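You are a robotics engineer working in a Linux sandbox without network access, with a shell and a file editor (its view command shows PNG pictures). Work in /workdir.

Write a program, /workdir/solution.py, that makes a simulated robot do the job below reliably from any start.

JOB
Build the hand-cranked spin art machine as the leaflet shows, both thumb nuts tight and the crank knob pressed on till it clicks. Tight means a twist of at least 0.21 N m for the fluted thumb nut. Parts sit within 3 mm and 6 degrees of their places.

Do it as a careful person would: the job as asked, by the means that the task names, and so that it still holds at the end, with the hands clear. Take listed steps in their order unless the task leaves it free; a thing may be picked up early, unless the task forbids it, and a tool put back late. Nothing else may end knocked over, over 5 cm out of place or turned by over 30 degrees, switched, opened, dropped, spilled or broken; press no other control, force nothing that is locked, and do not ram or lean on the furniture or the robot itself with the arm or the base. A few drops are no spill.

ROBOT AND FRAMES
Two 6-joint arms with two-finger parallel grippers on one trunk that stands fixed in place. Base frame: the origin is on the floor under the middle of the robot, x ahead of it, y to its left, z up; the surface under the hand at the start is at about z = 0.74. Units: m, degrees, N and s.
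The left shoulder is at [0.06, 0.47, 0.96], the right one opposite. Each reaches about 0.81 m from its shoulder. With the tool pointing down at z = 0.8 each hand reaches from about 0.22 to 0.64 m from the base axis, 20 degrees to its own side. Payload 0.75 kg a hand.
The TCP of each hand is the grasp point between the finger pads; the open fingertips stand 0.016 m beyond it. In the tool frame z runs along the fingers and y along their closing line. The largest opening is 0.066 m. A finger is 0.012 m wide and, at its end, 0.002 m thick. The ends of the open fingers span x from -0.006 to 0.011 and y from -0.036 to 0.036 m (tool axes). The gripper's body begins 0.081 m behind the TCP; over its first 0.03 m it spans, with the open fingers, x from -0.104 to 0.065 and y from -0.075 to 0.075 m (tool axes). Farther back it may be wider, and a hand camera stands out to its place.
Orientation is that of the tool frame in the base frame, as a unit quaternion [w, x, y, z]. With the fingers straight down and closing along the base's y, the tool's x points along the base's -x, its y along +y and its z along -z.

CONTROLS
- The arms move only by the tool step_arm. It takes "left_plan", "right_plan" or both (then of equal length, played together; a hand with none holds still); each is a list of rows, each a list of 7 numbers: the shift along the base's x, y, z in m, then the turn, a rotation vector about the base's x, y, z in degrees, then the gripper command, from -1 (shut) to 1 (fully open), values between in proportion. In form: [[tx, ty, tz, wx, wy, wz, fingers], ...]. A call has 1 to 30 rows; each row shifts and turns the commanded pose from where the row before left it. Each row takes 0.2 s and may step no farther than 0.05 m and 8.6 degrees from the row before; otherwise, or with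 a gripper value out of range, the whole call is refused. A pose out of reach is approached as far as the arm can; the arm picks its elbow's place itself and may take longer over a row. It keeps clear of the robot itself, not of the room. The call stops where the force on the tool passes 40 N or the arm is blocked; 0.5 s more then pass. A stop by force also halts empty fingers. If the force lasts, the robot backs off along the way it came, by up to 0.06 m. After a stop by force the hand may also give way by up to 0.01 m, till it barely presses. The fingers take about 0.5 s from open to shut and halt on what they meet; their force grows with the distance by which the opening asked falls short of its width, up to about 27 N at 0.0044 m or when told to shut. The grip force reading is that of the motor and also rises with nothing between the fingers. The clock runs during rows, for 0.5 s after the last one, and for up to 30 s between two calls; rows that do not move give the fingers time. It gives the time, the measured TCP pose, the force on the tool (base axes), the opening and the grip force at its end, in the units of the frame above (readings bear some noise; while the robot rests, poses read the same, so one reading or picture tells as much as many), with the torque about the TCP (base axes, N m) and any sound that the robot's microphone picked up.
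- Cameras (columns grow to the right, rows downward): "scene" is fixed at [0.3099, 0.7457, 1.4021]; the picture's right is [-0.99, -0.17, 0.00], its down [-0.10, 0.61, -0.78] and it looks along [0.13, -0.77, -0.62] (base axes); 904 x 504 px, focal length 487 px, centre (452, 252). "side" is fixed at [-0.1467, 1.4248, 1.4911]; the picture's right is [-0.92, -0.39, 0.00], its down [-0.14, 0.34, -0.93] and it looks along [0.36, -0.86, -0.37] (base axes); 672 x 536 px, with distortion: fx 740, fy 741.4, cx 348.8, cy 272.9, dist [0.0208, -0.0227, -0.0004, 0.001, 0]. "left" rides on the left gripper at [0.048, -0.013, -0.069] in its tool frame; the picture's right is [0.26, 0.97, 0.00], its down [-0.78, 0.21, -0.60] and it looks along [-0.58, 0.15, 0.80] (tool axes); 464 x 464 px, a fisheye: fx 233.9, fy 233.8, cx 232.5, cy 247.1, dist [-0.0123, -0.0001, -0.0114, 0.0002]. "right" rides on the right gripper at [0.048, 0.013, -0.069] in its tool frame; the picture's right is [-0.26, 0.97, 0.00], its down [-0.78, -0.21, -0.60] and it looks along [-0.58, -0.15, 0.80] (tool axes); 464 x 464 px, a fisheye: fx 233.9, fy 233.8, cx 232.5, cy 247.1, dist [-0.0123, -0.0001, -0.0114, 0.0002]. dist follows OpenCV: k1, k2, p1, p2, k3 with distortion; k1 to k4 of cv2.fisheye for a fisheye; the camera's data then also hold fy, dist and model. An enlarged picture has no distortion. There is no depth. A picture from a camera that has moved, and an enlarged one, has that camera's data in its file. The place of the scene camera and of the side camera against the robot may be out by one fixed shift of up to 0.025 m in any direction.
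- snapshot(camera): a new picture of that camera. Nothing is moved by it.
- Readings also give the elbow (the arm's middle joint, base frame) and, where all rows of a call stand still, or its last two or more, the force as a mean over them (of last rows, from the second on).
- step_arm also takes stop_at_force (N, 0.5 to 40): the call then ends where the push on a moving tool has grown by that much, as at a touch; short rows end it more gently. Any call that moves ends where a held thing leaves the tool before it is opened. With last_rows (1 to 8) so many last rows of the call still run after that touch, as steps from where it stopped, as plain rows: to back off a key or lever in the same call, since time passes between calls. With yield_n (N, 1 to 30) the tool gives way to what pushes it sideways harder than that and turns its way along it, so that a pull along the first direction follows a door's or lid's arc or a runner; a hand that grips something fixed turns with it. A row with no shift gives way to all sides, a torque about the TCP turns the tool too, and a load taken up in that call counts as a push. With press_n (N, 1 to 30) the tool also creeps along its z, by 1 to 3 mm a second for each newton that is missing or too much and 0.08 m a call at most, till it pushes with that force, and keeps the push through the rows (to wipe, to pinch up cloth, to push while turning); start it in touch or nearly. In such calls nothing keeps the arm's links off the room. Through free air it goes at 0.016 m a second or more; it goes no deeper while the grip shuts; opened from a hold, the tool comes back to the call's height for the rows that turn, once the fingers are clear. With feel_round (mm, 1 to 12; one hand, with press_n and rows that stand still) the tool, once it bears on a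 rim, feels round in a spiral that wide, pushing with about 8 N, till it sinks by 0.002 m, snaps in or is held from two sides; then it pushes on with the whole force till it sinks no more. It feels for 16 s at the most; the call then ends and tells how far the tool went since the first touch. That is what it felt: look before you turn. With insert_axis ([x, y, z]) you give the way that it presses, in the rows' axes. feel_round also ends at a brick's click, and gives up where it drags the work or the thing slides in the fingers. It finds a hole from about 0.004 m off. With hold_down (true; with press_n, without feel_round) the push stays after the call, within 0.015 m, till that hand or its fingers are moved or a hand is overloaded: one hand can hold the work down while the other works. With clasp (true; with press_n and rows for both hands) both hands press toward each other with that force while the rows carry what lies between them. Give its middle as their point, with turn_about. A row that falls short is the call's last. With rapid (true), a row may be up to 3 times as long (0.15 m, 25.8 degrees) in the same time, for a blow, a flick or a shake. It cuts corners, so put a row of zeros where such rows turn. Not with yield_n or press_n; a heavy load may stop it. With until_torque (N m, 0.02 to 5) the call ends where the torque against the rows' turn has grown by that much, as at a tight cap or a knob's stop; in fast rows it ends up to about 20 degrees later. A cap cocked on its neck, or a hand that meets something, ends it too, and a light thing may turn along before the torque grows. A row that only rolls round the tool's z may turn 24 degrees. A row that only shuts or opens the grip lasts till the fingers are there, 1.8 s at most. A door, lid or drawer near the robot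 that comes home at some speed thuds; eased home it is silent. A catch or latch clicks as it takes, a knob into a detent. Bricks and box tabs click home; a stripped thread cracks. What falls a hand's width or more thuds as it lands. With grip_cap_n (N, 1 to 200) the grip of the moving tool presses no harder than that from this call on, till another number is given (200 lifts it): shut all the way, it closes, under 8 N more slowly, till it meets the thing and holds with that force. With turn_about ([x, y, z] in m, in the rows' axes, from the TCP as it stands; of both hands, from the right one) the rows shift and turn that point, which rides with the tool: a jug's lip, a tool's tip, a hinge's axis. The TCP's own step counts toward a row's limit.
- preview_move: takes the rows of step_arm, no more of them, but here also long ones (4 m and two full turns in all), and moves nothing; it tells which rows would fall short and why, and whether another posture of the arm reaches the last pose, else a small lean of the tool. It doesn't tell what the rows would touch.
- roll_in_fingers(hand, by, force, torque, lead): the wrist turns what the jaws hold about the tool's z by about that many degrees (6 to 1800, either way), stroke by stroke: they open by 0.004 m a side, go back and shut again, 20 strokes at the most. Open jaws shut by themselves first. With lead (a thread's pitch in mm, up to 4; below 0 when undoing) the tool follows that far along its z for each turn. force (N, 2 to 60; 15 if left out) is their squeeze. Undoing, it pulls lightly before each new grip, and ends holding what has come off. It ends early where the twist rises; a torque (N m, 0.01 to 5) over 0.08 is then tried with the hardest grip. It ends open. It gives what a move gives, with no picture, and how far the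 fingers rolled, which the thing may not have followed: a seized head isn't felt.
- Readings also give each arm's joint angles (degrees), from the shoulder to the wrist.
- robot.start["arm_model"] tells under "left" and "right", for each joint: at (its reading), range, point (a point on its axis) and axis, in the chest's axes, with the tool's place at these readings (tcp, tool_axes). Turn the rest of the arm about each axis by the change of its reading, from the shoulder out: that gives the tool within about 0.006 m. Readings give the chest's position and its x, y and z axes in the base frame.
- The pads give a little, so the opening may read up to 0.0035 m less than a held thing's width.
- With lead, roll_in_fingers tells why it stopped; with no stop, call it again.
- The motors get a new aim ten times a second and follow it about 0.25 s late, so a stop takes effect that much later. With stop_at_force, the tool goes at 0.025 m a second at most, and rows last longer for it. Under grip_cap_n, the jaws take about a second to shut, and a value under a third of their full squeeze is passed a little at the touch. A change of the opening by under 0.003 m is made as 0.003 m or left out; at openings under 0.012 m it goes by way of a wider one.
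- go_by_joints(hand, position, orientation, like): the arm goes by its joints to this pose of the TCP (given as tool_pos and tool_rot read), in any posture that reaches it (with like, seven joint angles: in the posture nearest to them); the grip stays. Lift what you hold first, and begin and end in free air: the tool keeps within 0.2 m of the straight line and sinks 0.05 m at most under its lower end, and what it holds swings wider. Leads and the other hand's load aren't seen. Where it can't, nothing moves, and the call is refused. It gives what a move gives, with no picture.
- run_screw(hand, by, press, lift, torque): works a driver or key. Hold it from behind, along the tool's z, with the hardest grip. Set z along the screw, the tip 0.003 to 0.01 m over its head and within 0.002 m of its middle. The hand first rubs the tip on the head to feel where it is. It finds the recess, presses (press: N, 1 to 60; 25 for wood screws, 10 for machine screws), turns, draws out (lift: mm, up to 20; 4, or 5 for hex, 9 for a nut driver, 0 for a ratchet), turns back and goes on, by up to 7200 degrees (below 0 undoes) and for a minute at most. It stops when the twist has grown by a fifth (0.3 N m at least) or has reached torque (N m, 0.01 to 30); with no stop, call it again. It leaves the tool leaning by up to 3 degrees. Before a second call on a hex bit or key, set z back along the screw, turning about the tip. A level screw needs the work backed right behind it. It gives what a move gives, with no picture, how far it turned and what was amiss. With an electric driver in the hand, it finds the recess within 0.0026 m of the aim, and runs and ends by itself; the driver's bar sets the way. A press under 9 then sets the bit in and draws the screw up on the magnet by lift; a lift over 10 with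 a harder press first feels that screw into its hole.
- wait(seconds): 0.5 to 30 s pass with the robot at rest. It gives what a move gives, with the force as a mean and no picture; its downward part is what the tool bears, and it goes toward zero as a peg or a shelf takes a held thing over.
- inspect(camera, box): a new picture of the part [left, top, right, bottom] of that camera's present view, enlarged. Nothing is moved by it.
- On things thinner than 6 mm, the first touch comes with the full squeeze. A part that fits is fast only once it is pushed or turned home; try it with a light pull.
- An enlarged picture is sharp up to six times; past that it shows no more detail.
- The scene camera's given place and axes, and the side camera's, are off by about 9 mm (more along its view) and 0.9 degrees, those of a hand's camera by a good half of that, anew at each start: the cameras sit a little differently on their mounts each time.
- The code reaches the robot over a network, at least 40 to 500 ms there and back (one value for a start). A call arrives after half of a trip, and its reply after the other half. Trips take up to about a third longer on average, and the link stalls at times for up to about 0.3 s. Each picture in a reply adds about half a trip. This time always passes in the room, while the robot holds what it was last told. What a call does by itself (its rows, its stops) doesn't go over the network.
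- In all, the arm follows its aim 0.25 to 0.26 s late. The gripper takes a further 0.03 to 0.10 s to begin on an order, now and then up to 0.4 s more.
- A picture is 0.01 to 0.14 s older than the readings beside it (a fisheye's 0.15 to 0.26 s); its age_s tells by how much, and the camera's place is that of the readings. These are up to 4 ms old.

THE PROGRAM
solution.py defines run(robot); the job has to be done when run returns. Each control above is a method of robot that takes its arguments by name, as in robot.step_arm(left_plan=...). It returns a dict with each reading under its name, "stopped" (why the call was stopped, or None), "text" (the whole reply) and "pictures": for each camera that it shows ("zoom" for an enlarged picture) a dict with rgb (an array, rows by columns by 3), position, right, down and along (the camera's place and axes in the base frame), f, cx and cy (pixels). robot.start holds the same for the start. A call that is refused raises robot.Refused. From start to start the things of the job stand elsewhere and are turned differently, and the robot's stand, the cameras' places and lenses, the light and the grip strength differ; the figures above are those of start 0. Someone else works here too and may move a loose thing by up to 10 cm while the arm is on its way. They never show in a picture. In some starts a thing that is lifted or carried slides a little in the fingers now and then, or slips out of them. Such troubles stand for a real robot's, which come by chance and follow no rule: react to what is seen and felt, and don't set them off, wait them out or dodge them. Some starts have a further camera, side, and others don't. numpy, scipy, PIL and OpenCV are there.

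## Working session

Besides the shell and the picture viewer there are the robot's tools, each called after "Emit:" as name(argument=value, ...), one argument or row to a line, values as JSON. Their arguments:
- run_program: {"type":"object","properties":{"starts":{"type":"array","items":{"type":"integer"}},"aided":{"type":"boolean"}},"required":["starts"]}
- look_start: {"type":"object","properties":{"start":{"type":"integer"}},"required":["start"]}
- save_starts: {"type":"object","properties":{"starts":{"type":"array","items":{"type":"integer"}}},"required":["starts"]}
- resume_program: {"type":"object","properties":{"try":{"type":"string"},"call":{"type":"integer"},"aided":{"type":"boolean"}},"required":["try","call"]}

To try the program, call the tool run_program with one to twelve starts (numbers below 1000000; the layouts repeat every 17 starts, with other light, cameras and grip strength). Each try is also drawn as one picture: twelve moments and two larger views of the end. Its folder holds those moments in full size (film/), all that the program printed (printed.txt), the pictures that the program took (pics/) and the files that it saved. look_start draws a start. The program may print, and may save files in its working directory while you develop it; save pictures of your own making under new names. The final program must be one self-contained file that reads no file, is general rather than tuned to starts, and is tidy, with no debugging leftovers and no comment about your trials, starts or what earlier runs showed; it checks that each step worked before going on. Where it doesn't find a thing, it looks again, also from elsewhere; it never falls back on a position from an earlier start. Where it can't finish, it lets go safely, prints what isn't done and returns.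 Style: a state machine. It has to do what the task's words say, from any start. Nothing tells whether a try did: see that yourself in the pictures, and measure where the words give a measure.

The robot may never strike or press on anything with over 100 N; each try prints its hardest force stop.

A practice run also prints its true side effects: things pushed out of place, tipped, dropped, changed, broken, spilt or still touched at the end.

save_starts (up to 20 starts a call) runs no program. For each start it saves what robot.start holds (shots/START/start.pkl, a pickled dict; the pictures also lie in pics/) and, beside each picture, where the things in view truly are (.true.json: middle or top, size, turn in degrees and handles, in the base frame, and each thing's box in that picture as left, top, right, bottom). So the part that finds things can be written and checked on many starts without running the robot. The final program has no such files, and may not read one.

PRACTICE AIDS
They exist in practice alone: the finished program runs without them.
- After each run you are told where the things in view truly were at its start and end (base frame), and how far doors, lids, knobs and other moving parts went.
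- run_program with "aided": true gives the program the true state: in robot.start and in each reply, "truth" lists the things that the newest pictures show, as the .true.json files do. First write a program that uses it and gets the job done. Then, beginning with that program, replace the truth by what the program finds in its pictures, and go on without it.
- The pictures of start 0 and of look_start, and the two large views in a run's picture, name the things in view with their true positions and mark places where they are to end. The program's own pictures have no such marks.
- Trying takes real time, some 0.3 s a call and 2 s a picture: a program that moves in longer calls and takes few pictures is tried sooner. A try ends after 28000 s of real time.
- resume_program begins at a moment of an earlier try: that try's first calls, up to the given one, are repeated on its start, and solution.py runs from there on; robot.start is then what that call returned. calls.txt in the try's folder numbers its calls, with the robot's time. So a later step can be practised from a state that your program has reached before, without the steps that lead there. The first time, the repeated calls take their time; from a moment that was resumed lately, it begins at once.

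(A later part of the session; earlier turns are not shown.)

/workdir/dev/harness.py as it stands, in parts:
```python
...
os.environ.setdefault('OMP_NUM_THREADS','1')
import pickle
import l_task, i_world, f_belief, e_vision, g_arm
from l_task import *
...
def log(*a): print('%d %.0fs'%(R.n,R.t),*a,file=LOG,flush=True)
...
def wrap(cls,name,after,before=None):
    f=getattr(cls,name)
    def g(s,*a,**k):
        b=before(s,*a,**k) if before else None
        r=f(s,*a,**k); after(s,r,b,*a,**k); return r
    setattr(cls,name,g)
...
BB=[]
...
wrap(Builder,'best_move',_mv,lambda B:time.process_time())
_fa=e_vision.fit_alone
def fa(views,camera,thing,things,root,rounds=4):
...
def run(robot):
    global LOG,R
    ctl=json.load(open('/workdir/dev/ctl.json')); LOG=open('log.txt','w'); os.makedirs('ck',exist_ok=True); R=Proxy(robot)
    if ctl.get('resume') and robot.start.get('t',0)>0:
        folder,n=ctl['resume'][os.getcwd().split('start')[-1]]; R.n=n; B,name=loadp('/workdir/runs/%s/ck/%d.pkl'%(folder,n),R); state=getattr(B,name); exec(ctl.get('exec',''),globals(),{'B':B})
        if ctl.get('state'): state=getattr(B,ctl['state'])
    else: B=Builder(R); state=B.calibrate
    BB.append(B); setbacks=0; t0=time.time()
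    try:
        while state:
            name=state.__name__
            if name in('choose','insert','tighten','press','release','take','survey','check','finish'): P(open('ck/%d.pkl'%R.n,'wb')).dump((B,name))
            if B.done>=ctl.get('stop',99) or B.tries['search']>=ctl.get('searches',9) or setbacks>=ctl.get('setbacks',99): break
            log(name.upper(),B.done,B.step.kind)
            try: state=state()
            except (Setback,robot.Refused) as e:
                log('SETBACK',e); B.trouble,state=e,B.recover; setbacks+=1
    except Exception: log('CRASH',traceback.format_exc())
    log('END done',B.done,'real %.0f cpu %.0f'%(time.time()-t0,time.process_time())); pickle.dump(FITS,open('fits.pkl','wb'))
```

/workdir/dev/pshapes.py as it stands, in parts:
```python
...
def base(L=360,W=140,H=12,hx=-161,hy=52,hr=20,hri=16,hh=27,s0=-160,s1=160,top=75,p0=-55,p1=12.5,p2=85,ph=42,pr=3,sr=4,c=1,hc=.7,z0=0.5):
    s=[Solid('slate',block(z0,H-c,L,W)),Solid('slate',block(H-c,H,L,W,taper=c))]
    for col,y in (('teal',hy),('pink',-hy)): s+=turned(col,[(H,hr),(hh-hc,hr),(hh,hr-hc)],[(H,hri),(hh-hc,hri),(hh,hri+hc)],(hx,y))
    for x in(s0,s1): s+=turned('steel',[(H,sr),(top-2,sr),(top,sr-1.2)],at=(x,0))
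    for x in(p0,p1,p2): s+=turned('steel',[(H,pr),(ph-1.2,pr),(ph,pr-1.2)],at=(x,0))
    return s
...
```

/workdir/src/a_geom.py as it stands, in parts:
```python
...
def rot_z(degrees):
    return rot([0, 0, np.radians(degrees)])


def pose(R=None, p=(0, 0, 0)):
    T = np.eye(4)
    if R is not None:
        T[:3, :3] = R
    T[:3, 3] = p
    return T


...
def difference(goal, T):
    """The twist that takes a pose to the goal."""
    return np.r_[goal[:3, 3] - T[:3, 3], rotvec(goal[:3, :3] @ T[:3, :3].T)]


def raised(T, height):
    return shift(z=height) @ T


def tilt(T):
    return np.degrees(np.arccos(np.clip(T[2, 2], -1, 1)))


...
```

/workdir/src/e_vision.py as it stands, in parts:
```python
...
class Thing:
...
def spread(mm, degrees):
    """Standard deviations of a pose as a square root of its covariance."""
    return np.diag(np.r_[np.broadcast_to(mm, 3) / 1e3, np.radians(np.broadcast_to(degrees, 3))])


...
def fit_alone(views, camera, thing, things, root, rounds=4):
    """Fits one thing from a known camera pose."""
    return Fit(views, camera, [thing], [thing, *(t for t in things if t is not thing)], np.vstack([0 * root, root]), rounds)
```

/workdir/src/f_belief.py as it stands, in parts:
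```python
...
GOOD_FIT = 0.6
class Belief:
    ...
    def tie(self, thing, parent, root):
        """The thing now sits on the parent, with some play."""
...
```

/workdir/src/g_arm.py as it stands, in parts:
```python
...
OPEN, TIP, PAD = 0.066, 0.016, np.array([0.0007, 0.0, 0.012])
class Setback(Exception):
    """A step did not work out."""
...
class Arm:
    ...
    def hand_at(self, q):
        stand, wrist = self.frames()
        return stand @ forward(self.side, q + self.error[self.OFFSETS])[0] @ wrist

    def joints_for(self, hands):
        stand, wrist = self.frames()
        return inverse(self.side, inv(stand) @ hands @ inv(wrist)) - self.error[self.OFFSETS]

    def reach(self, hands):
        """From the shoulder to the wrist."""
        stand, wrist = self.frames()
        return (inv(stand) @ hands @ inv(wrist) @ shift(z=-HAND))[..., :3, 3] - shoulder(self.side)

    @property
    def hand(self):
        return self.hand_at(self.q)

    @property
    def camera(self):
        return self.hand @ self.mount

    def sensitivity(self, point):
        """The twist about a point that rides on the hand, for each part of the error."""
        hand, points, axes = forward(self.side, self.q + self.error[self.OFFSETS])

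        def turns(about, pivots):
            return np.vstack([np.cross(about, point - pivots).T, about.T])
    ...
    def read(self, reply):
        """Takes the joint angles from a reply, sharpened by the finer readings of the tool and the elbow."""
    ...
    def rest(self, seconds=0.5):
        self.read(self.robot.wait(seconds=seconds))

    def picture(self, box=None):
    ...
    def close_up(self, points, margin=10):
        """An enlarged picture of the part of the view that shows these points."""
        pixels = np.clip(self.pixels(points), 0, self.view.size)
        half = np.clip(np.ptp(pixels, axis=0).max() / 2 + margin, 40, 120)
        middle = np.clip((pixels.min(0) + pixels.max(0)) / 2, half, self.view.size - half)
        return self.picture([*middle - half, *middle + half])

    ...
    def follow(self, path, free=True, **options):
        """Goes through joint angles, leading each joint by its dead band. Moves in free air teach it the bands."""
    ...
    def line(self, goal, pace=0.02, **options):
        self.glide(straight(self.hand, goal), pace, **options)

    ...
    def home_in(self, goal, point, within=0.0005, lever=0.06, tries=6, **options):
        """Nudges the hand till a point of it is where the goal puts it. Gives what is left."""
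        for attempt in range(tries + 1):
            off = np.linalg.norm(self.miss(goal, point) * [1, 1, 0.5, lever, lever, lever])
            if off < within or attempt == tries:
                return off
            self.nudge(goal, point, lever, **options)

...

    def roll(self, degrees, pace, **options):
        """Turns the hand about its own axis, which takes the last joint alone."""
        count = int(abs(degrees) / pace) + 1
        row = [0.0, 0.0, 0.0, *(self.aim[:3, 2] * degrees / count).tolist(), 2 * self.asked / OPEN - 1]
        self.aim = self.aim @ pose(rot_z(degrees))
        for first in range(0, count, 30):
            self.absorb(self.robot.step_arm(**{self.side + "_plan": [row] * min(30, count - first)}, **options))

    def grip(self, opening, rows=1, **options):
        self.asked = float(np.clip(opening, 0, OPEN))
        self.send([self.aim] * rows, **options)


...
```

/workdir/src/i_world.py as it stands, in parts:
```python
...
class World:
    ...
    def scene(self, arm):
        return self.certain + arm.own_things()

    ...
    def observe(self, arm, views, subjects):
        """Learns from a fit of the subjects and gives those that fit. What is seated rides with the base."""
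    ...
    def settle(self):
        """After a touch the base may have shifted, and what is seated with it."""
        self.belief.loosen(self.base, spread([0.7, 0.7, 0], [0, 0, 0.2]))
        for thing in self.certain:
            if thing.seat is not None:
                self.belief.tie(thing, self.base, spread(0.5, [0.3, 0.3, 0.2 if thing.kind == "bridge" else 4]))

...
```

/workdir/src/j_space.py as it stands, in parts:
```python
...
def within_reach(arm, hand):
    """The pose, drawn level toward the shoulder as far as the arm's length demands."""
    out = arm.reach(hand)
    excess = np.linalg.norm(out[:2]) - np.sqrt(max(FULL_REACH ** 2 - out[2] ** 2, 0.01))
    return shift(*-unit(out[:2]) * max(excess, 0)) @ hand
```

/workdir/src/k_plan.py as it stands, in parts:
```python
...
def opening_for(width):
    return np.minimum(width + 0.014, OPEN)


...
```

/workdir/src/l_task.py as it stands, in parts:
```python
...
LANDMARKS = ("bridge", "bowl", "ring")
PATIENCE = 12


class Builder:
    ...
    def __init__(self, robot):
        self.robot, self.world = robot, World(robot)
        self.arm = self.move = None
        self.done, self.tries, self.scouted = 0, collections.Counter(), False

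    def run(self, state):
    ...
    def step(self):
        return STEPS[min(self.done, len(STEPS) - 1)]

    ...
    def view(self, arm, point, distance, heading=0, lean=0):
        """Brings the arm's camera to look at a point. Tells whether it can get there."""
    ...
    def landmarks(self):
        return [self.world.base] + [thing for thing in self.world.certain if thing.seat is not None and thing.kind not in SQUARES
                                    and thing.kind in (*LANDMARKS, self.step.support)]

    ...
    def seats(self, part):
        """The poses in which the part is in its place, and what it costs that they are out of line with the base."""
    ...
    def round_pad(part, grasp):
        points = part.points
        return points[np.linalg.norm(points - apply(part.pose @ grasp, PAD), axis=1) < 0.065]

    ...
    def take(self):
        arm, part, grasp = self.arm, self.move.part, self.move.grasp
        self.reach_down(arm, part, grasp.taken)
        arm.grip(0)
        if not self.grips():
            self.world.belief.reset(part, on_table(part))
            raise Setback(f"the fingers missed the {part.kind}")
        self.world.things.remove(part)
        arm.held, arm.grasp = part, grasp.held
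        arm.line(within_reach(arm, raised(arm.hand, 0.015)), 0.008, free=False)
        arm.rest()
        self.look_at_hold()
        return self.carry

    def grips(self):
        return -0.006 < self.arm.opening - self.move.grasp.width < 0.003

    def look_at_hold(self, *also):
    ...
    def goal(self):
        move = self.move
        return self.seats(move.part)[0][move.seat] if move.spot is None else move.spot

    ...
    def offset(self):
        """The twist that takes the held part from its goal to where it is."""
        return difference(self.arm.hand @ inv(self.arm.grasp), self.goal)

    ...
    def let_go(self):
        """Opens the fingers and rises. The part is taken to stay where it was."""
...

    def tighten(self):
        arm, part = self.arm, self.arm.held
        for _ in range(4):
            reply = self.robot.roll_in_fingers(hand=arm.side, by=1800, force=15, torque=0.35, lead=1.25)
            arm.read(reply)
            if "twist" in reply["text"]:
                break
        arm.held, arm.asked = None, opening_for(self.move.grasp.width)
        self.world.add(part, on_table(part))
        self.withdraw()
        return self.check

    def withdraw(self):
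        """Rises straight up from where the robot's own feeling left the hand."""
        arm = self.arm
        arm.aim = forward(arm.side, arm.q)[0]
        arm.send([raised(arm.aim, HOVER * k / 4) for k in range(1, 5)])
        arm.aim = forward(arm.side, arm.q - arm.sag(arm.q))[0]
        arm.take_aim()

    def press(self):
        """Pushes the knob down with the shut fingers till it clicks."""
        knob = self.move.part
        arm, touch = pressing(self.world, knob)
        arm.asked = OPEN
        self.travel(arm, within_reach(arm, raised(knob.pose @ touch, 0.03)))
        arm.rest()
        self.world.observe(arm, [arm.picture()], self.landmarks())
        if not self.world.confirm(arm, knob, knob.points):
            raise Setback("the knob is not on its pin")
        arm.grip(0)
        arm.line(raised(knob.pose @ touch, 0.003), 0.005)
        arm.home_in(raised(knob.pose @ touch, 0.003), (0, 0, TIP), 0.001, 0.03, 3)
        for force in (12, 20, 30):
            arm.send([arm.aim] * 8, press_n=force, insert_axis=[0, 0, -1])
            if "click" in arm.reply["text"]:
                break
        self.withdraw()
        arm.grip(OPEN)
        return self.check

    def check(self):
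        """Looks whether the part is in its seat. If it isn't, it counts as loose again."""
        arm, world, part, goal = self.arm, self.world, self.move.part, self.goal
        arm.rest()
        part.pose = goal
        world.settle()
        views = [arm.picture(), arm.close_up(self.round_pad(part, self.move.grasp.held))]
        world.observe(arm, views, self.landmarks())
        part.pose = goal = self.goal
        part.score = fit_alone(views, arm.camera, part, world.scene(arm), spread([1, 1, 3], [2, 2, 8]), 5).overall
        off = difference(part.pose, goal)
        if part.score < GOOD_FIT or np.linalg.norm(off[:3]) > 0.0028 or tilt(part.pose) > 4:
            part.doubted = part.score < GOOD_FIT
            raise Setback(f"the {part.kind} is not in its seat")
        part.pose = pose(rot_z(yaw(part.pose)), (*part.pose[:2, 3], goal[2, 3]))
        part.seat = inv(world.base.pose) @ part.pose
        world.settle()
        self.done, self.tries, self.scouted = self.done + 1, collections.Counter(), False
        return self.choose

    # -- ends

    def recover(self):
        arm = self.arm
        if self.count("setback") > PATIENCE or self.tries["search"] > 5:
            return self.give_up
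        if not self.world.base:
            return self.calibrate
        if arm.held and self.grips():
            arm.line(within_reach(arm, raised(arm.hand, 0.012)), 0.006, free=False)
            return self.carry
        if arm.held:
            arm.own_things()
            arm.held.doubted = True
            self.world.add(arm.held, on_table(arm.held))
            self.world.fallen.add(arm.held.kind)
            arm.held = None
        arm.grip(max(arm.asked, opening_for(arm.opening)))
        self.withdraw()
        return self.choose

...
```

```bash
cd /workdir; python3 - <<'E'
p='src/l_task.py'; s=open(p).read()
a=s.index('    def tighten(self):'); b=s.index('    def withdraw(self):')
s=s[:a]+'''    def tighten(self):
        """Screws the nut down stroke by stroke, briskly while it is high, till it takes the full twist."""
        arm, start, height, turned = self.arm, self.arm.hand, self.offset[2], 0.0
        for _ in range(STROKES):
            before = arm.rolled
            brisk = height - (turned + ROLL_END - before) / 360 * PITCH > 0.0006
            try:
                arm.roll(ROLL_END - before, 23.9 if brisk else 8, until_torque=0.2)
            except Stopped:
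                arm.follow([arm.q], free=False)
                self.fast = self.twist_home()
            turned += arm.rolled - before
            if self.fast or not self.grips():
                break
            arm.grip(opening_for(self.move.grasp.width))
            arm.roll(-FLUTE * ((arm.rolled + ROLL_END + 8) // FLUTE), 23.9)
            lower = arm.joints_for(raised(start, -min(turned / 360 * PITCH, height)))
            arm.home_in(arm.hand_at(np.r_[lower[:5], arm.q[5]]), PAD, 0.001, tries=2, free=False)
            arm.grip(0)
        self.let_go()
        return self.check

    def twist_home(self):
        """Turns on a little at a time. Tells whether the nut has taken the full twist."""
        arm = self.arm
        for _ in range(10):
            arm.roll(1.2, 2)
            if arm.twist > FULL_TWIST:
                break
        arm.rest(1.0)
        return arm.twist > FULL_TWIST - 0.06

'''+s[b:]
s=s.replace('''PATIENCE = 12
''','''PATIENCE = 12
PITCH, FLUTE, ROLL_END, STROKES, FULL_TWIST = 0.00125, 45, 154, 13, 0.4
''')
s=s.replace('''        self.done, self.tries, self.scouted = 0, collections.Counter(), False
''','''        self.done, self.tries, self.scouted, self.fast = 0, collections.Counter(), False, False
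''')
a=s.index('    def check(self):'); b=s.index('    # -- ends')
s=s[:a]+'''    def measure(self):
        """The part as one look finds it near its seat."""
        arm, world, part = self.arm, self.world, self.move.part
        part.pose = self.goal
        views = [arm.picture(), arm.close_up(self.round_pad(part, self.move.grasp.held))]
        world.observe(arm, views, self.landmarks())
        others, tries = [thing for thing in world.scene(arm) if thing is not part], []
        for height in np.arange(0, self.step.entries[0] / 1e3, 0.006):
            tries.append(Thing(part.kind, raised(self.goal, height)))
            tries[-1].score = fit_alone(views, arm.camera, tries[-1], others, spread([1, 1, 3], [2, 2, 10]), 5).overall
            if tries[-1].score > GOOD_FIT + 0.15:
                break
        return max(tries, key=lambda thing: thing.score)

    def in_seat(self, found):
        off = difference(found.pose, self.goal)
        return found.score > GOOD_FIT and np.linalg.norm(off[:2]) < 0.003 and abs(off[2]) < 0.002 and tilt(found.pose) < 4

    def check(self):
        """Looks whether the part is in its seat, if need be from other sides. If it isn't, it counts as loose again."""
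        arm, world, part = self.arm, self.world, self.move.part
        arm.rest()
        world.settle()
        looks = [self.measure()]
        for heading in (-45, 0):
            if not self.in_seat(looks[-1]) and self.view(arm, part.middle, 0.17 + part.shape.radius, heading * SIDES[arm.side], 25):
                looks.append(self.measure())
        if not self.in_seat(looks[-1]) or part.kind in ("nut", "knob") and not self.fast:
            found = max(looks, key=lambda thing: thing.score)
            part.pose, part.doubted = found.pose, found.score < GOOD_FIT
            world.belief.tie(part, world.base, spread([1, 1, 1.5], [1, 1, 5]))
            raise Setback(f"the {part.kind} is not in its seat")
        part.pose = pose(rot_z(yaw(looks[-1].pose)), (*looks[-1].pose[:2, 3], self.goal[2, 3]))
        part.seat = inv(world.base.pose) @ part.pose
        world.settle()
        self.done, self.tries, self.scouted, self.fast = self.done + 1, collections.Counter(), False, False
        return self.choose

'''+s[b:]
s=s.replace('''        arm.line(within_reach(arm, raised(arm.hand, 0.015)), 0.008, free=False)
        arm.rest()
        self.look_at_hold()
        return self.carry
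''','''        if part.kind == "nut" and self.depth_on_guide() and tilt(part.pose) < 5:
            return self.tighten
        self.lift()
        arm.rest()
        self.look_at_hold()
        return self.carry

    def depth_on_guide(self):
        """How far down the held part is on the guide that leads to its seat."""
        arm = self.arm
        off = difference(arm.hand @ inv(arm.grasp), self.seats(arm.held)[0][0])
        return max(self.step.entries[0] / 1e3 - off[2], 0) * (np.linalg.norm(off[:2]) < 0.005)

    def lift(self):
        arm = self.arm
        arm.line(within_reach(arm, raised(arm.hand, 0.015 + self.depth_on_guide())), 0.008, free=False)
''')
s=s.replace('''            arm.line(within_reach(arm, raised(arm.hand, 0.012)), 0.006, free=False)
            return self.carry''','''            self.lift()
            return self.carry''')
s=s.replace('''            if "click" in arm.reply["text"]:
                break''','''            self.fast = self.fast or "click" in arm.reply["text"]
            if self.fast:
                break''')
open(p,'w').write(s)
p='src/g_arm.py'; s=open(p).read()
s=s.replace('''    def roll(self, degrees''','''    @property
    def twist(self):
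        """The torque that the hand exerts about its own axis."""
        return -self.moment @ self.hand[:3, 2]

    def roll(self, degrees''')
open(p,'w').write(s)
p='dev/harness.py'; s=open(p).read()
s=s.replace("_fa=e_vision.fit_alone","""wrap(Arm,'roll',lambda a,r,b,d,*x,**k:d>0 and log('  roll %.0f -> %.1f twist %.2f open %.1f'%(d,a.rolled,a.twist,a.opening*1e3),off(BB[0])[:3]))
_fa=e_vision.fit_alone""")
s=s.replace("            if name in('choose'","            if ctl.get('nonuts') and B.done in(9,10) and name=='choose': B.done=11\n            if name in('choose'")
s=s.replace("state=getattr(B,name); exec(","state=getattr(B,name); B.fast=getattr(B,'fast',False); exec(")
s=s.replace("'real %.0f cpu %.0f'%(time.time()-t0,time.process_time())","'real %.0f cpu %.0f rss %d'%(time.time()-t0,time.process_time(),resource.getrusage(0).ru_maxrss/1024)").replace("import pickle\n","import pickle,resource\n")
open(p,'w').write(s)
E
cat > dev/ctl.json <<'E'
{"resume":{"11":["018_start11",410],"5":["018_start5",455],"1":["018_start1",465]},"setbacks":2,"searches":2,"nonuts":1}
E
cd src && python3 -c "import l_task"
```

```text
(no output)
```

Emit:
resume_program(
  try="018_start11",
  call=410,
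)

```text
start 11: the program ran to its end; ended at 687 s after 100 calls; force stops 0; side effects: none; picture: runs/021_start11/film.png
truly, at the start (base frame, m): spin art base middle [0.384, 0.05, 0.777], turned -90.0 degrees; brass bush middle [0.283, 0.197, 0.744], turned 15.0 degrees; brass bush middle [0.212, 0.079, 0.744], turned -7.0 degrees; brass bush middle [0.272, 0.075, 0.744], turned -125.0 degrees; crank gear middle [0.546, -0.234, 0.767], turned -84.0 degrees; double gear middle [0.397, -0.319, 0.755], turned -89.0 degrees; spindle gear middle [0.482, -0.413, 0.775], turned 108.0 degrees; spacer pillar middle [0.225, 0.022, 0.76], turned 27.0 degrees; spacer pillar middle [0.347, -0.228, 0.76], turned -146.0 degrees; bridge bar middle [0.543, 0.051, 0.75], turned -89.0 degrees; spin paint bottle middle [0.234, -0.479, 0.784], turned -9.0 degrees; spin paint bottle middle [0.563, -0.414, 0.784], turned 140.0 degrees; splash bowl middle [0.327, 0.381, 0.766], turned -87.0 degrees; canvas cradle middle [0.356, -0.505, 0.752], turned 21.0 degrees; mini canvas middle [0.275, -0.339, 0.748], turned 44.0 degrees; guard ring middle [0.558, 0.433, 0.748], turned 66.0 degrees
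truly, at the end (base frame, m): spin art base middle [0.384, 0.05, 0.777], turned -90.0 degrees; brass bush middle [0.384, 0.107, 0.761], turned 132.0 degrees; crank gear middle [0.384, -0.035, 0.792], turned -91.0 degrees; double gear middle [0.384, 0.038, 0.78], turned -38.0 degrees; spindle gear middle [0.384, 0.106, 0.8], turned 95.0 degrees; spacer pillar middle [0.384, 0.208, 0.777], turned 86.0 degrees; spacer pillar middle [0.384, -0.108, 0.777], turned -145.0 degrees; bridge bar middle [0.385, 0.05, 0.808], turned -90.0 degrees; spin paint bottle middle [0.234, -0.479, 0.784], turned -9.0 degrees; spin paint bottle middle [0.277, -0.039, 0.784], turned 140.0 degrees; splash bowl middle [0.327, 0.381, 0.766], turned -87.0 degrees; canvas cradle middle [0.356, -0.505, 0.752], turned 21.0 degrees; mini canvas middle [0.275, -0.339, 0.748], turned 44.0 degrees; guard ring middle [0.558, 0.433, 0.748], turned 66.0 degrees; crank arm middle [0.54, 0.272, 0.754], turned -10.0 degrees; fluted thumb nut middle [0.213, -0.033, 0.75], turned 155.0 degrees
```

```bash
cd /workdir; cat dev/lg.py; grep -v "   home\|  obs" runs/021_start11/log.txt | cut -c1-220
```

```text
"""lg.py RUNGLOB [-v from to]: compact view of logs"""
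import sys,glob,re,os
a=sys.argv[1:]
for f in sorted(glob.glob('/workdir/runs/%s*/log.txt'%a[0])):
    L=open(f).read().split('\n')
    if len(a)>1:
        lo,hi=int(a[1]),int(a[2])
        for l in L:
            m=re.match(r'(\d+) ',l)
            if l and (not m or lo<=int(m[1])<=hi) and (len(a)<4 or re.search(a[3],l)): print(re.sub(r' +',' ',re.sub(r'^(\d+) \d+s',r'\1',l)).replace('[ ','[').replace('-0. ','0 ').replace(' 0. ',' 0 ')[:int(os.environ.get('W',200))])
        continue
    out=[]; last=None
    for l in L:
        m=re.match(r'(\d+) (\d+)s (.*)',l)
        if not m:
            if l.strip(): out.append('\n   '+l[:200])
            continue
        n,t,x=int(m[1]),int(m[2]),m[3].strip()
        if x.startswith('CHOOSE'):
            d=int(x.split()[1])
            if d!=last: out.append('|%d@%d'%(d,n)); last=d
        elif x.startswith(('SETBACK','REFUSED','CRASH','END')): out.append('\n   %d(%ds) %s\n  '%(n,t,x[:110]))
        elif x.startswith('!') and 'roll_in' not in x: out.append('\n   %d %s\n  '%(n,x[:130]))
        elif x.startswith(('SEARCH','TOW','SET_DOWN')): out.append(x.split()[0].lower())
        elif x.startswith('feed') and x.count('(')>9: out.append('feed%d@%d'%(x.count('('),n))
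        elif x.startswith('hold False'): out.append('nohold@%d'%n)
    print(f.split('/')[-2],re.sub(r'\n\s*\n','\n',' '.join(out)).rstrip())
410 0s CHOOSE 11 teal bottle
410 0s   plan 2.4 right teal bottle [ 571.8 -412.2] lean 0 spot [279.9 -38.5] cpu 0.5
410 0s APPROACH 11 teal bottle
415 521s   plan 2.0 right teal bottle [ 571.7 -412.3] lean 0 spot [279.9 -38.5] cpu 0.3
415 521s TAKE 11 teal bottle
426 532s   hold True 67 moved(tool) [-0.9  0.5 -1.8 -0.5  0.3 -0. ] open 17.8
426 532s CARRY 11 teal bottle
427 538s SET_DOWN 11 teal bottle
430 539s   hold False 59 moved(tool) [0. 0. 0. 0. 0. 0.] open 17.8
431 541s   sink to 5.0 [-0.7 -2.2  4.4 -0.3  0.1  0.1]
433 543s   feed to 0.0 True (0.5 0.1|2.6)(0.8 0.5|0.6) [ 0.1 -0.2  0. ] F [-3.9 -6.   2.9]
433 543s RELEASE 11 teal bottle
439 549s   found [] missing ['teal bottle']
439 549s CHOOSE 11 teal bottle
439 549s SEARCH 11 teal bottle
442 554s   found [] missing ['teal bottle']
445 560s   found [] missing ['teal bottle']
449 569s   found [] missing ['teal bottle']
452 574s   found [] missing ['teal bottle']
456 584s   found [] missing ['teal bottle']
459 588s   found [] missing ['teal bottle']
463 596s   found [] missing ['teal bottle']
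467 606s   found [] missing ['teal bottle']
471 614s   found [] missing ['teal bottle']
474 619s   found [] missing ['teal bottle']
474 619s CHOOSE 11 teal bottle
474 619s SEARCH 11 teal bottle
478 628s   found [] missing ['teal bottle']
481 632s   found [] missing ['teal bottle']
484 635s   found [] missing ['teal bottle']
488 643s   found [] missing ['teal bottle']
492 652s   found [] missing ['teal bottle']
495 657s   found [] missing ['teal bottle']
499 665s   found [] missing ['teal bottle']
503 674s   found [] missing ['teal bottle']
507 682s   found [] missing ['teal bottle']
510 687s   found [] missing ['teal bottle']
510 687s END done 11 real 153 cpu 11 rss 147
```

```bash
cd /workdir; cat dev/fv.py; W=150 python3 dev/lg.py 021_start11 410 446 obs; python3 dev/fv.py 021_start11 415 426:hold:1 430:hold:1 438 439
```

```text
"""fv.py RUN n[:tag][:view index] ... -> dev/m.png"""
from harness import *
from viz import overlay,sheet
import glob
def pic(run,n,meta,white):
    r='/workdir/runs/'+run
    calls=[int(l.split()[0]) for l in open(r+'/calls.txt') if 'snapshot' in l or 'inspect' in l]
    fs=sorted(glob.glob(r+'/pics/*.png'),key=lambda f:int(os.path.basename(f).split('_')[0]))
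    return View(dict(meta,rgb=cv2.imread(fs[calls.index(n)-len(calls)])[...,::-1]),white)
def mk(l): return [Thing(k,p,REG[s]) for k,p,s in l]
if __name__=='__main__':
    run=sys.argv[1]; F=pickle.load(open('/workdir/runs/%s/fits.pkl'%run.split(',')[0],'rb')); ims=[]; sc=float(os.environ.get('S',1))
    for a in sys.argv[2:]:
        n,tag,vi=(a.split(':')+['',''])[:3]
        fs=[f for f in F if f['n']==int(n) and f['tag'].startswith(tag)]; f=fs[-1]; subs=mk(f['sub']); th=subs+mk(f['things'])
        if not tag: subs=[t for t in th if t.kind in KIT or t.kind in('base','finger')]
        for k,v in enumerate(f['views']):
            if vi=='' or int(vi)==k:
                V=pic(run,*v); im=overlay(V,f['camera'],subs,th,scale=sc*464/V.rgb.shape[0],gamma=.6,spacing=6); ims.append(cv2.putText(im,a,(4,16),0,.55,(255,0,0),1))
    sheet(ims,int(os.environ.get('C',3)))
414 obs r d [0.1 0.2 0.1 0 0 0 ] teal bottle:68
415 obs r d [0. 0 -0.1 0 0 0 ] teal bottle:69
419 obs r d [0.3 0 0 0 0 0 ] teal bottle:67
438 obs r d [0.3 0.1 0.1 0 0 0 ] base:80
438 obs r d [-0.8 -0.1 -0.2 -0.1 0 0 ] nut:95 nut:79 knob:80 ~teal bottle:55
439 obs r d [0. 0 0. 0 0. 0.] ~teal bottle:57
442 obs r d [-0.2 -0.1 0.2 0 0 0 ] base:83
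442 obs r d [-0.2 0 0 0 0 0 ] nut:98 nut:95 knob:90
445 obs r d [-0.2 0.1 0.7 0.1 -0.1 0.1] base:94
445 obs r d [-0.1 -0.1 -0.2 0 0 0 ] nut:96 nut:93 canvas:100
```

```bash
cd /workdir; cat src/e_vision.py
```

```text
from d_parts import *


# ---------------------------------------------------------------- fitting shapes to the edges in pictures

TABLE_Z = 0.74
INDEPENDENT_EDGES = 20
HUES = {"orange": (25, 11), "yellow": (54, 11), "brass": (42, 14), "green": (135, 20), "teal": (175, 14),
        "blue": (213, 16), "purple": (275, 20), "pink": (338, 12), "red": (357, 10)}
GREYS = {"table": 1.0, "white": 1.3, "paper": 1.6, "slate": 0.42, "black": 0.27, "steel": 0.0}
COLOURS = [None, *GREYS, *HUES]
SHADE = np.array([0.0, *GREYS.values(), *[0.0] * len(HUES)])


def hue_sat_value(rgb):
    hsv = cv2.cvtColor(rgb.astype(np.float32).reshape(-1, 1, 3), cv2.COLOR_RGB2HSV).reshape(rgb.shape)
    return hsv[..., 0], hsv[..., 1] * hsv[..., 2] / (hsv[..., 2] + 12), hsv[..., 2]


def likeness(colour, hue, sat):
    """How well hues and saturations suit a colour, from 0 to 1."""
    if colour in HUES:
        middle, width = HUES[colour]
        off = np.abs((hue - middle + 180) % 360 - 180) / width
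        return np.clip(2 - off, 0, 1) * np.clip((sat - 0.17) / 0.2, 0, 1)
    return np.clip((0.55 - sat) / 0.25, 0, 1)


class View:
    """One picture with its lens, rid of its colour cast."""

    def __init__(self, picture, white=None):
        rgb = np.asarray(picture["rgb"], np.float32)
        if white is None:
            some = rgb[:len(rgb) // 2:3, ::3].reshape(-1, 3)
            _, sat, value = hue_sat_value(some)
            some = np.vstack([some[(sat < 0.3) & (value > 70) & (value < 245)], np.ones(3)])
            some = some[some.mean(1) >= np.percentile(some.mean(1), 60)]
            white = np.median(some / some.mean(1, keepdims=True), 0).astype(np.float32)
        self.rgb, self.white = rgb / white, white
        self.size = np.array(self.rgb.shape[1::-1])
        self.f = np.array([picture["f"], picture.get("fy", picture["f"])])
        self.middle = np.array([picture["cx"], picture["cy"]]) - 0.5
        u, _, vt = np.linalg.svd(np.array([picture["right"], picture["down"], picture["along"]]).T)
        self.given = pose(u @ vt, picture["position"])
        self.fisheye = picture.get("model") == "fisheye"
        self.angles = np.linspace(0, 1.45, 3000)
        if self.fisheye:
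            self.radii = self.angles * np.polyval([*picture["dist"][::-1], 1], self.angles ** 2)

    def project(self, points):
        if not self.fisheye:
            return points[:, :2] / np.maximum(points[:, 2:], 1e-4) * self.f + self.middle
        off = np.maximum(np.linalg.norm(points[:, :2], axis=1), 1e-9)
        radius = np.interp(np.arctan2(off, points[:, 2]), self.angles, self.radii)
        return points[:, :2] * (radius / off)[:, None] * self.f + self.middle

    def rays(self, pixels):
        flat = (np.asarray(pixels, float) - self.middle) / self.f
        radius = np.maximum(np.linalg.norm(flat, axis=1), 1e-9)
        angle = np.interp(radius, self.radii, self.angles) if self.fisheye else np.arctan(radius)
        return np.c_[flat * (np.sin(angle) / radius)[:, None], np.cos(angle)]

    def shows(self, pixels, margin=3.0):
        inside = ((pixels >= margin) & (pixels <= self.size - 1 - margin)).all(1)
        if self.fisheye:
            inside &= np.linalg.norm(pixels - self.middle, axis=1) < 1.05 * self.f[0] - margin
        return inside

    def sample(self, pixels):
        return cv2.remap(self.rgb, pixels.astype(np.float32), None, cv2.INTER_CUBIC, borderMode=cv2.BORDER_REPLICATE)


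class Thing:
    def __init__(self, kind, at=None, shape=None):
        self.kind, self.shape, self.pose = kind, shape or SHAPES[kind], at
        self.seat, self.doubted, self.score, self.square = None, False, 0.0, 0.0

    @property
    def middle(self):
        return apply(self.pose, self.shape.centre)

    @property
    def points(self):
        return apply(self.pose, self.shape.points)

    def correct(self, twist):
        self.pose = twisted(self.pose, twist)


def hand_things(hand, opening):
    """The fingers and the palm."""
    return [*(Thing("finger", hand @ shift(y=side * opening / 2), FINGERS[side]) for side in (-1, 1)),
            Thing("palm", hand, PALM)]


def cast(things, eye, rays):
    """For rays from the eye: the distance, colour number, normal and index of the thing that each meets first."""
    down = rays[:, 2] < -1e-3
    depth = np.where(down, (TABLE_Z - 0.0005 - eye[2]) / np.minimum(rays[:, 2], -1e-3), FAR)
    colour, normal, owner = down.astype(int), np.tile(UP, (len(rays), 1)), np.full(len(rays), -1)
    for k, thing in enumerate(things):
        R = thing.pose[:3, :3]
        near = near_sphere(eye, rays, apply(thing.pose, thing.shape.centre), thing.shape.radius)
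        if not len(near):
            continue
        local_eye, local = (eye - thing.pose[:3, 3]) @ R, rays[near] @ R
        for solid in thing.shape.solids:
            close = near_sphere(local_eye, local, solid.body.centre, solid.body.radius)
            if not len(close):
                continue
            met, t, normals = solid.hit(local_eye, local[close])
            index = near[close[met]]
            first = t < depth[index]
            index = index[first]
            depth[index], normal[index], owner[index] = t[first], normals[first] @ R.T, k
            colour[index] = COLOURS.index(solid.colour)
    return depth, colour, normal, owner


class Edges:
    """Points on the edges of some things that a view should show, with the colours on both sides."""

    def __init__(self, view, camera, subjects, things, spacing=5.0, most=260):
        self.view = view
        eye, back = camera[:3, 3], inv(camera)
        found = [np.zeros((0, 7))]
        for k, thing in enumerate(subjects):
            local_eye = apply(inv(thing.pose), eye)
            away = np.linalg.norm(thing.shape.centre - local_eye)
            step = max(spacing * away / view.f[0], thing.shape.radius / 50)
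            outline = thing.shape.outline(local_eye, step)
            found.append(np.c_[apply(thing.pose, outline[:, :3]), outline[:, 3:] @ thing.pose[:3, :3].T,
                               np.full(len(outline), k)])
        found = np.vstack(found)
        seen = apply(back, found[:, :3])
        found = found[view.shows(view.project(seen)) & (seen[:, 2] > 0.01)]
        to = found[:, :3] - eye
        away = np.linalg.norm(to, axis=1)
        found = found[cast(things, eye, to / away[:, None])[0] > away - 2e-4]
        pixels = view.project(apply(back, found[:, :3]))
        along = view.project(apply(back, found[:, :3] + 1e-4 * found[:, 3:6])) - pixels
        across = np.c_[-along[:, 1], along[:, 0]] / np.maximum(np.linalg.norm(along, axis=1), 1e-9)[:, None]
        probes = np.vstack([pixels + offset * across for offset in (-2.5, -0.1, 0.1, 2.5)])
        depth, colour, normal, _ = (x.reshape(4, len(found), *x.shape[1:])
                                    for x in cast(things, eye, view.rays(probes) @ camera[:3, :3].T))
        bends = (normal[:-1] * normal[1:]).sum(-1)
        jumps = np.abs(np.diff(depth, axis=0)) > 0.004
        plain = (colour[0] == colour[1]) & (colour[2] == colour[3]) & (colour > 0).all(0)
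        border = colour[1] != colour[2]
        crease = ~border & ((bends[1] < 0.85) | jumps[1]) & (bends[0] > 0.8) & (bends[2] > 0.8)
        shade = SHADE[colour[1:3]] * (0.72 + 0.28 * normal[1:3, :, 2])
        contrast = np.log((shade[1] + 1e-3) / (shade[0] + 1e-3)) * (shade > 0).all(0)
        faint = border & (shade > 0).all(0) & (np.abs(contrast) < 0.14)
        keep = []
        for k in range(len(subjects)):
            own = np.flatnonzero(plain & (border | crease) & ~faint & (found[:, 6] == k))
            keep.append(own[np.linspace(0, len(own) - 1, min(len(own), most)).astype(int)])
        keep = np.concatenate(keep)
        self.points, self.owner = found[keep, :3], found[keep, 6].astype(int)
        self.pixels, self.across = pixels[keep], across[keep]
        self.before, self.after, self.border = colour[1][keep], colour[2][keep], border[keep]
        self.rises = np.sign(contrast[keep]) * self.border
        self.cools = np.diff(colour[1:3, keep] == COLOURS.index("slate"), axis=0)[0] * -self.rises * \
            (SHADE[colour[1:3, keep]].max(0) >= 1)
        moved = [view.project(apply(back, self.points + 1e-5 * axis)) for axis in np.eye(3)]
        self.gain = np.stack([((m - self.pixels) * self.across).sum(1) / 1e-5 for m in moved], 1)
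        self.slack = np.hypot(1.1, 0.00025 * np.linalg.norm(self.gain, axis=1))

    def search(self, reach):
        """Looks across each edge. Gives how well each half-pixel step suits it, and the exact offsets."""
        steps = np.arange(-2 * int(reach) - 7, 2 * int(reach) + 8) / 2
        where = self.pixels[:, None] + steps[None, :, None] * self.across[:, None]
        beside = 0.8 * self.across[:, None, ::-1] * [1, -1]
        rgb = np.clip(sum(self.view.sample(where + k * beside) for k in (-1, 0, 1)) / 3, 0, 255)
        change = rgb[:, 2:] - rgb[:, :-2]
        light = change @ np.array([0.3, 0.59, 0.11], np.float32)
        slope = np.sqrt(light ** 2 + 0.15 * ((change - light[..., None]) ** 2).sum(-1))
        left, mid, right = slope[:, 3:-5], slope[:, 4:-4], slope[:, 5:-3]
        hue, sat, value = hue_sat_value(rgb)
        fits = []
        for colours, part in ((self.before, np.s_[1:-9]), (self.after, np.s_[9:-1])):
            fit = np.ones_like(mid)
            for c in np.unique(colours):
                rows = colours == c
                fit[rows] = likeness(COLOURS[c], hue[rows, part], sat[rows, part])
            fits.append(0.04 + 0.96 * fit)
        ratio = np.log((value[:, 9:-1] + 8) / (value[:, 1:-9] + 8))
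        order = np.where(self.rises[:, None] == 0, 1, np.clip(0.1 + self.rises[:, None] * ratio / 0.08, 0.04, 1))
        blue = np.log((rgb[..., 2] + 8) / (rgb[..., 0] + 8))
        cooler = np.clip(self.cools[:, None] * (blue[:, 9:-1] - blue[:, 1:-9]) / 0.06, 0.1, 1)
        order = np.where(self.cools[:, None] == 0, order, cooler * (0.6 + 0.4 * order))
        floor = np.where(self.border, 0.05, 0.025)[:, None] * value[:, 5:-5] + 1.5
        strength = mid ** 2 / (mid ** 2 + floor ** 2)
        strength = strength * np.minimum(1, (mid / np.maximum(ndimage.maximum_filter1d(mid, 13), 1e-6)) ** 2 * 1.5)
        shown = self.view.shows(where[:, 5:-5].reshape(-1, 2), 2).reshape(mid.shape)
        between = np.clip(0.25 * (left - right) / np.minimum(left - 2 * mid + right, -1e-6), -0.3, 0.3)
        return (mid >= left) * (mid > right) * shown * strength * fits[0] * fits[1] * order, steps[5:-5] + between


def spread(mm, degrees):
    """Standard deviations of a pose as a square root of its covariance."""
    return np.diag(np.r_[np.broadcast_to(mm, 3) / 1e3, np.radians(np.broadcast_to(degrees, 3))])


def rarity(edges, owner, count):
    """Weights for edge points: the few that fix a direction count for more than the many along a straight edge."""
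    points, gain = (np.vstack([getattr(e, name) for e in edges]) for name in ("points", "gain"))
    gain = gain / np.maximum(np.linalg.norm(gain, axis=1, keepdims=True), 1e-9)
    weight = np.ones(len(points))
    for k in range(count):
        own = owner == k
        if own.sum() > 12:
            arm = points[own] - points[own].mean(0)
            J = np.c_[gain[own], np.cross(arm, gain[own]) / np.sqrt((arm ** 2).sum(1).mean())]
            leverage = (J @ np.linalg.inv(J.T @ J + 0.01 * len(J) * np.eye(6)) * J).sum(1)
            weight[own] = np.minimum(leverage / leverage.mean(), 3)
    return weight


def vote(score, J, trust):
    """A coarse search along the directions in which the prediction is least sure. Gives the step and its grain."""
    u, s, vt = np.linalg.svd(J, full_matrices=False)
    sway = s / np.sqrt(len(J))
    count = int(min((sway > 1.0).sum(), 3))
    if count == 0:
        return np.zeros(J.shape[1]), 1.5
    grain = max(1.2, np.prod(5.2 * sway[:count]) ** (1 / count) / (17, 34, 17)[count - 1], *sway[count:count + 1] * 0.7)
    grids = [np.arange(-int(2.6 * w / grain), int(2.6 * w / grain) + 1) * grain / w for w in sway[:count]]
    tries = np.stack(np.meshgrid(*grids), -1).reshape(-1, count)
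    tries = tries[(tries ** 2).sum(1) <= 2.9 ** 2]
    rows = np.linspace(0, len(J) - 1, min(len(J), 300)).astype(int)
    wide = np.minimum(ndimage.gaussian_filter1d(score[rows], 2 * grain, mode="constant") * 5 * grain, 1)
    index = np.rint(2 * tries @ (u[rows, :count] * s[:count]).T + score.shape[1] // 2).astype(int)
    total = wide[np.arange(len(rows)), np.clip(index, 0, score.shape[1] - 1)] @ trust[rows] / trust[rows].sum()
    return tries[np.argmax(total - 0.004 * (tries ** 2).sum(1))] @ vt[:count], 1.3 * grain


class Fit:
    """Moves the camera and the subjects till their edges lie on those in the views, which share one camera pose.

    The root spans the twists that are deemed possible: six rows for the camera, then six for each subject.
    The riders are things that move with the camera."""

    def __init__(self, views, camera, subjects, things, root, rounds=4, start=0.0, riders=()):
        self.camera, self.subjects, self.root, self.sway = camera, subjects, root, 0.0
        self.value, self.covariance = np.zeros(root.shape[1]), np.eye(root.shape[1])
        self.support, self.count = np.zeros(len(subjects)), np.zeros(len(subjects))
        self.advance(self.value + start)
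        grain = 1.5
        for turn in range(rounds):
            scene = things + [Thing(rider.kind, self.camera @ inv(camera) @ rider.pose, rider.shape) for rider in riders]
            edges = [e for e in (Edges(view, self.camera, subjects, scene) for view in views) if len(e.points)]
            if sum(len(e.points) for e in edges) < 6:
                return
            J = np.vstack([self.columns(e) for e in edges]) @ root
            self.sway = np.percentile(np.linalg.norm(J, axis=1), 90)
            reach = 3 + 2 * grain if turn else np.clip(3 * self.sway, 5, 70)
            score, offset = (np.vstack(part) for part in zip(*(e.search(reach) for e in edges)))
            owner = np.concatenate([e.owner for e in edges])
            trust = np.concatenate([np.where(e.border, 1.0, 0.5) for e in edges]) * rarity(edges, owner, len(subjects))
            step = np.zeros(len(self.value))
            if not turn:
                step, grain = vote(score, J, trust)
            best = np.argsort(-score, axis=1)[:, :8]
            score, offset = np.take_along_axis(score, best, 1), np.take_along_axis(offset, best, 1)
            self.count = np.bincount(owner, trust, len(subjects))
            share = trust * np.minimum(INDEPENDENT_EDGES / self.count[owner], 1)
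            for width in np.geomspace(grain, max(grain / 2.5, 0.6), 8):
                miss = offset - (J @ step)[:, None]
                near = score * np.exp(-0.5 * (miss / width) ** 2)
                weight = near / (near.sum(1, keepdims=True) + 0.15) * share[:, None] / (0.5 + 0.4 * width) ** 2
                information = J.T @ (J * weight.sum(1)[:, None]) + np.eye(len(step))
                step += np.linalg.solve(information, J.T @ (weight * miss).sum(1) - self.value - step)
            self.advance(step)
            self.covariance = np.linalg.inv(information)
            slack = np.concatenate([e.slack for e in edges])[:, None]
            match = np.minimum((score * np.exp(-0.5 * ((offset - (J @ step)[:, None]) / slack) ** 2)).max(1) * 2, 1)
            self.support = np.bincount(owner, match * trust, len(subjects)) / np.maximum(self.count, 1)
            moved = np.sqrt(np.mean((J @ step) ** 2))
            if moved < 0.4 and grain < 1.6:
                return
            grain = max(grain / 2, 1.0, min(moved / 4, 4))

    @property
    def overall(self):
        return self.support @ self.count / max(self.count.sum(), 20)

    def columns(self, edges):
        """How far each edge point moves across its edge for each twist."""
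        J = np.zeros((len(edges.points), len(self.subjects) + 1, 6))
        origins = np.array([thing.pose[:3, 3] for thing in self.subjects])[edges.owner]
        J[:, 0] = -np.c_[edges.gain, np.cross(edges.points - self.camera[:3, 3], edges.gain)]
        J[np.arange(len(J)), edges.owner + 1] = np.c_[edges.gain, np.cross(edges.points - origins, edges.gain)]
        return J.reshape(len(J), -1)

    def advance(self, step):
        self.value += step
        twists = (self.root @ step).reshape(-1, 6)
        self.camera = twisted(self.camera, twists[0])
        for thing, twist in zip(self.subjects, twists[1:]):
            thing.correct(twist)


def fit_alone(views, camera, thing, things, root, rounds=4):
    """Fits one thing from a known camera pose."""
    return Fit(views, camera, [thing], [thing, *(t for t in things if t is not thing)], np.vstack([0 * root, root]), rounds)
```

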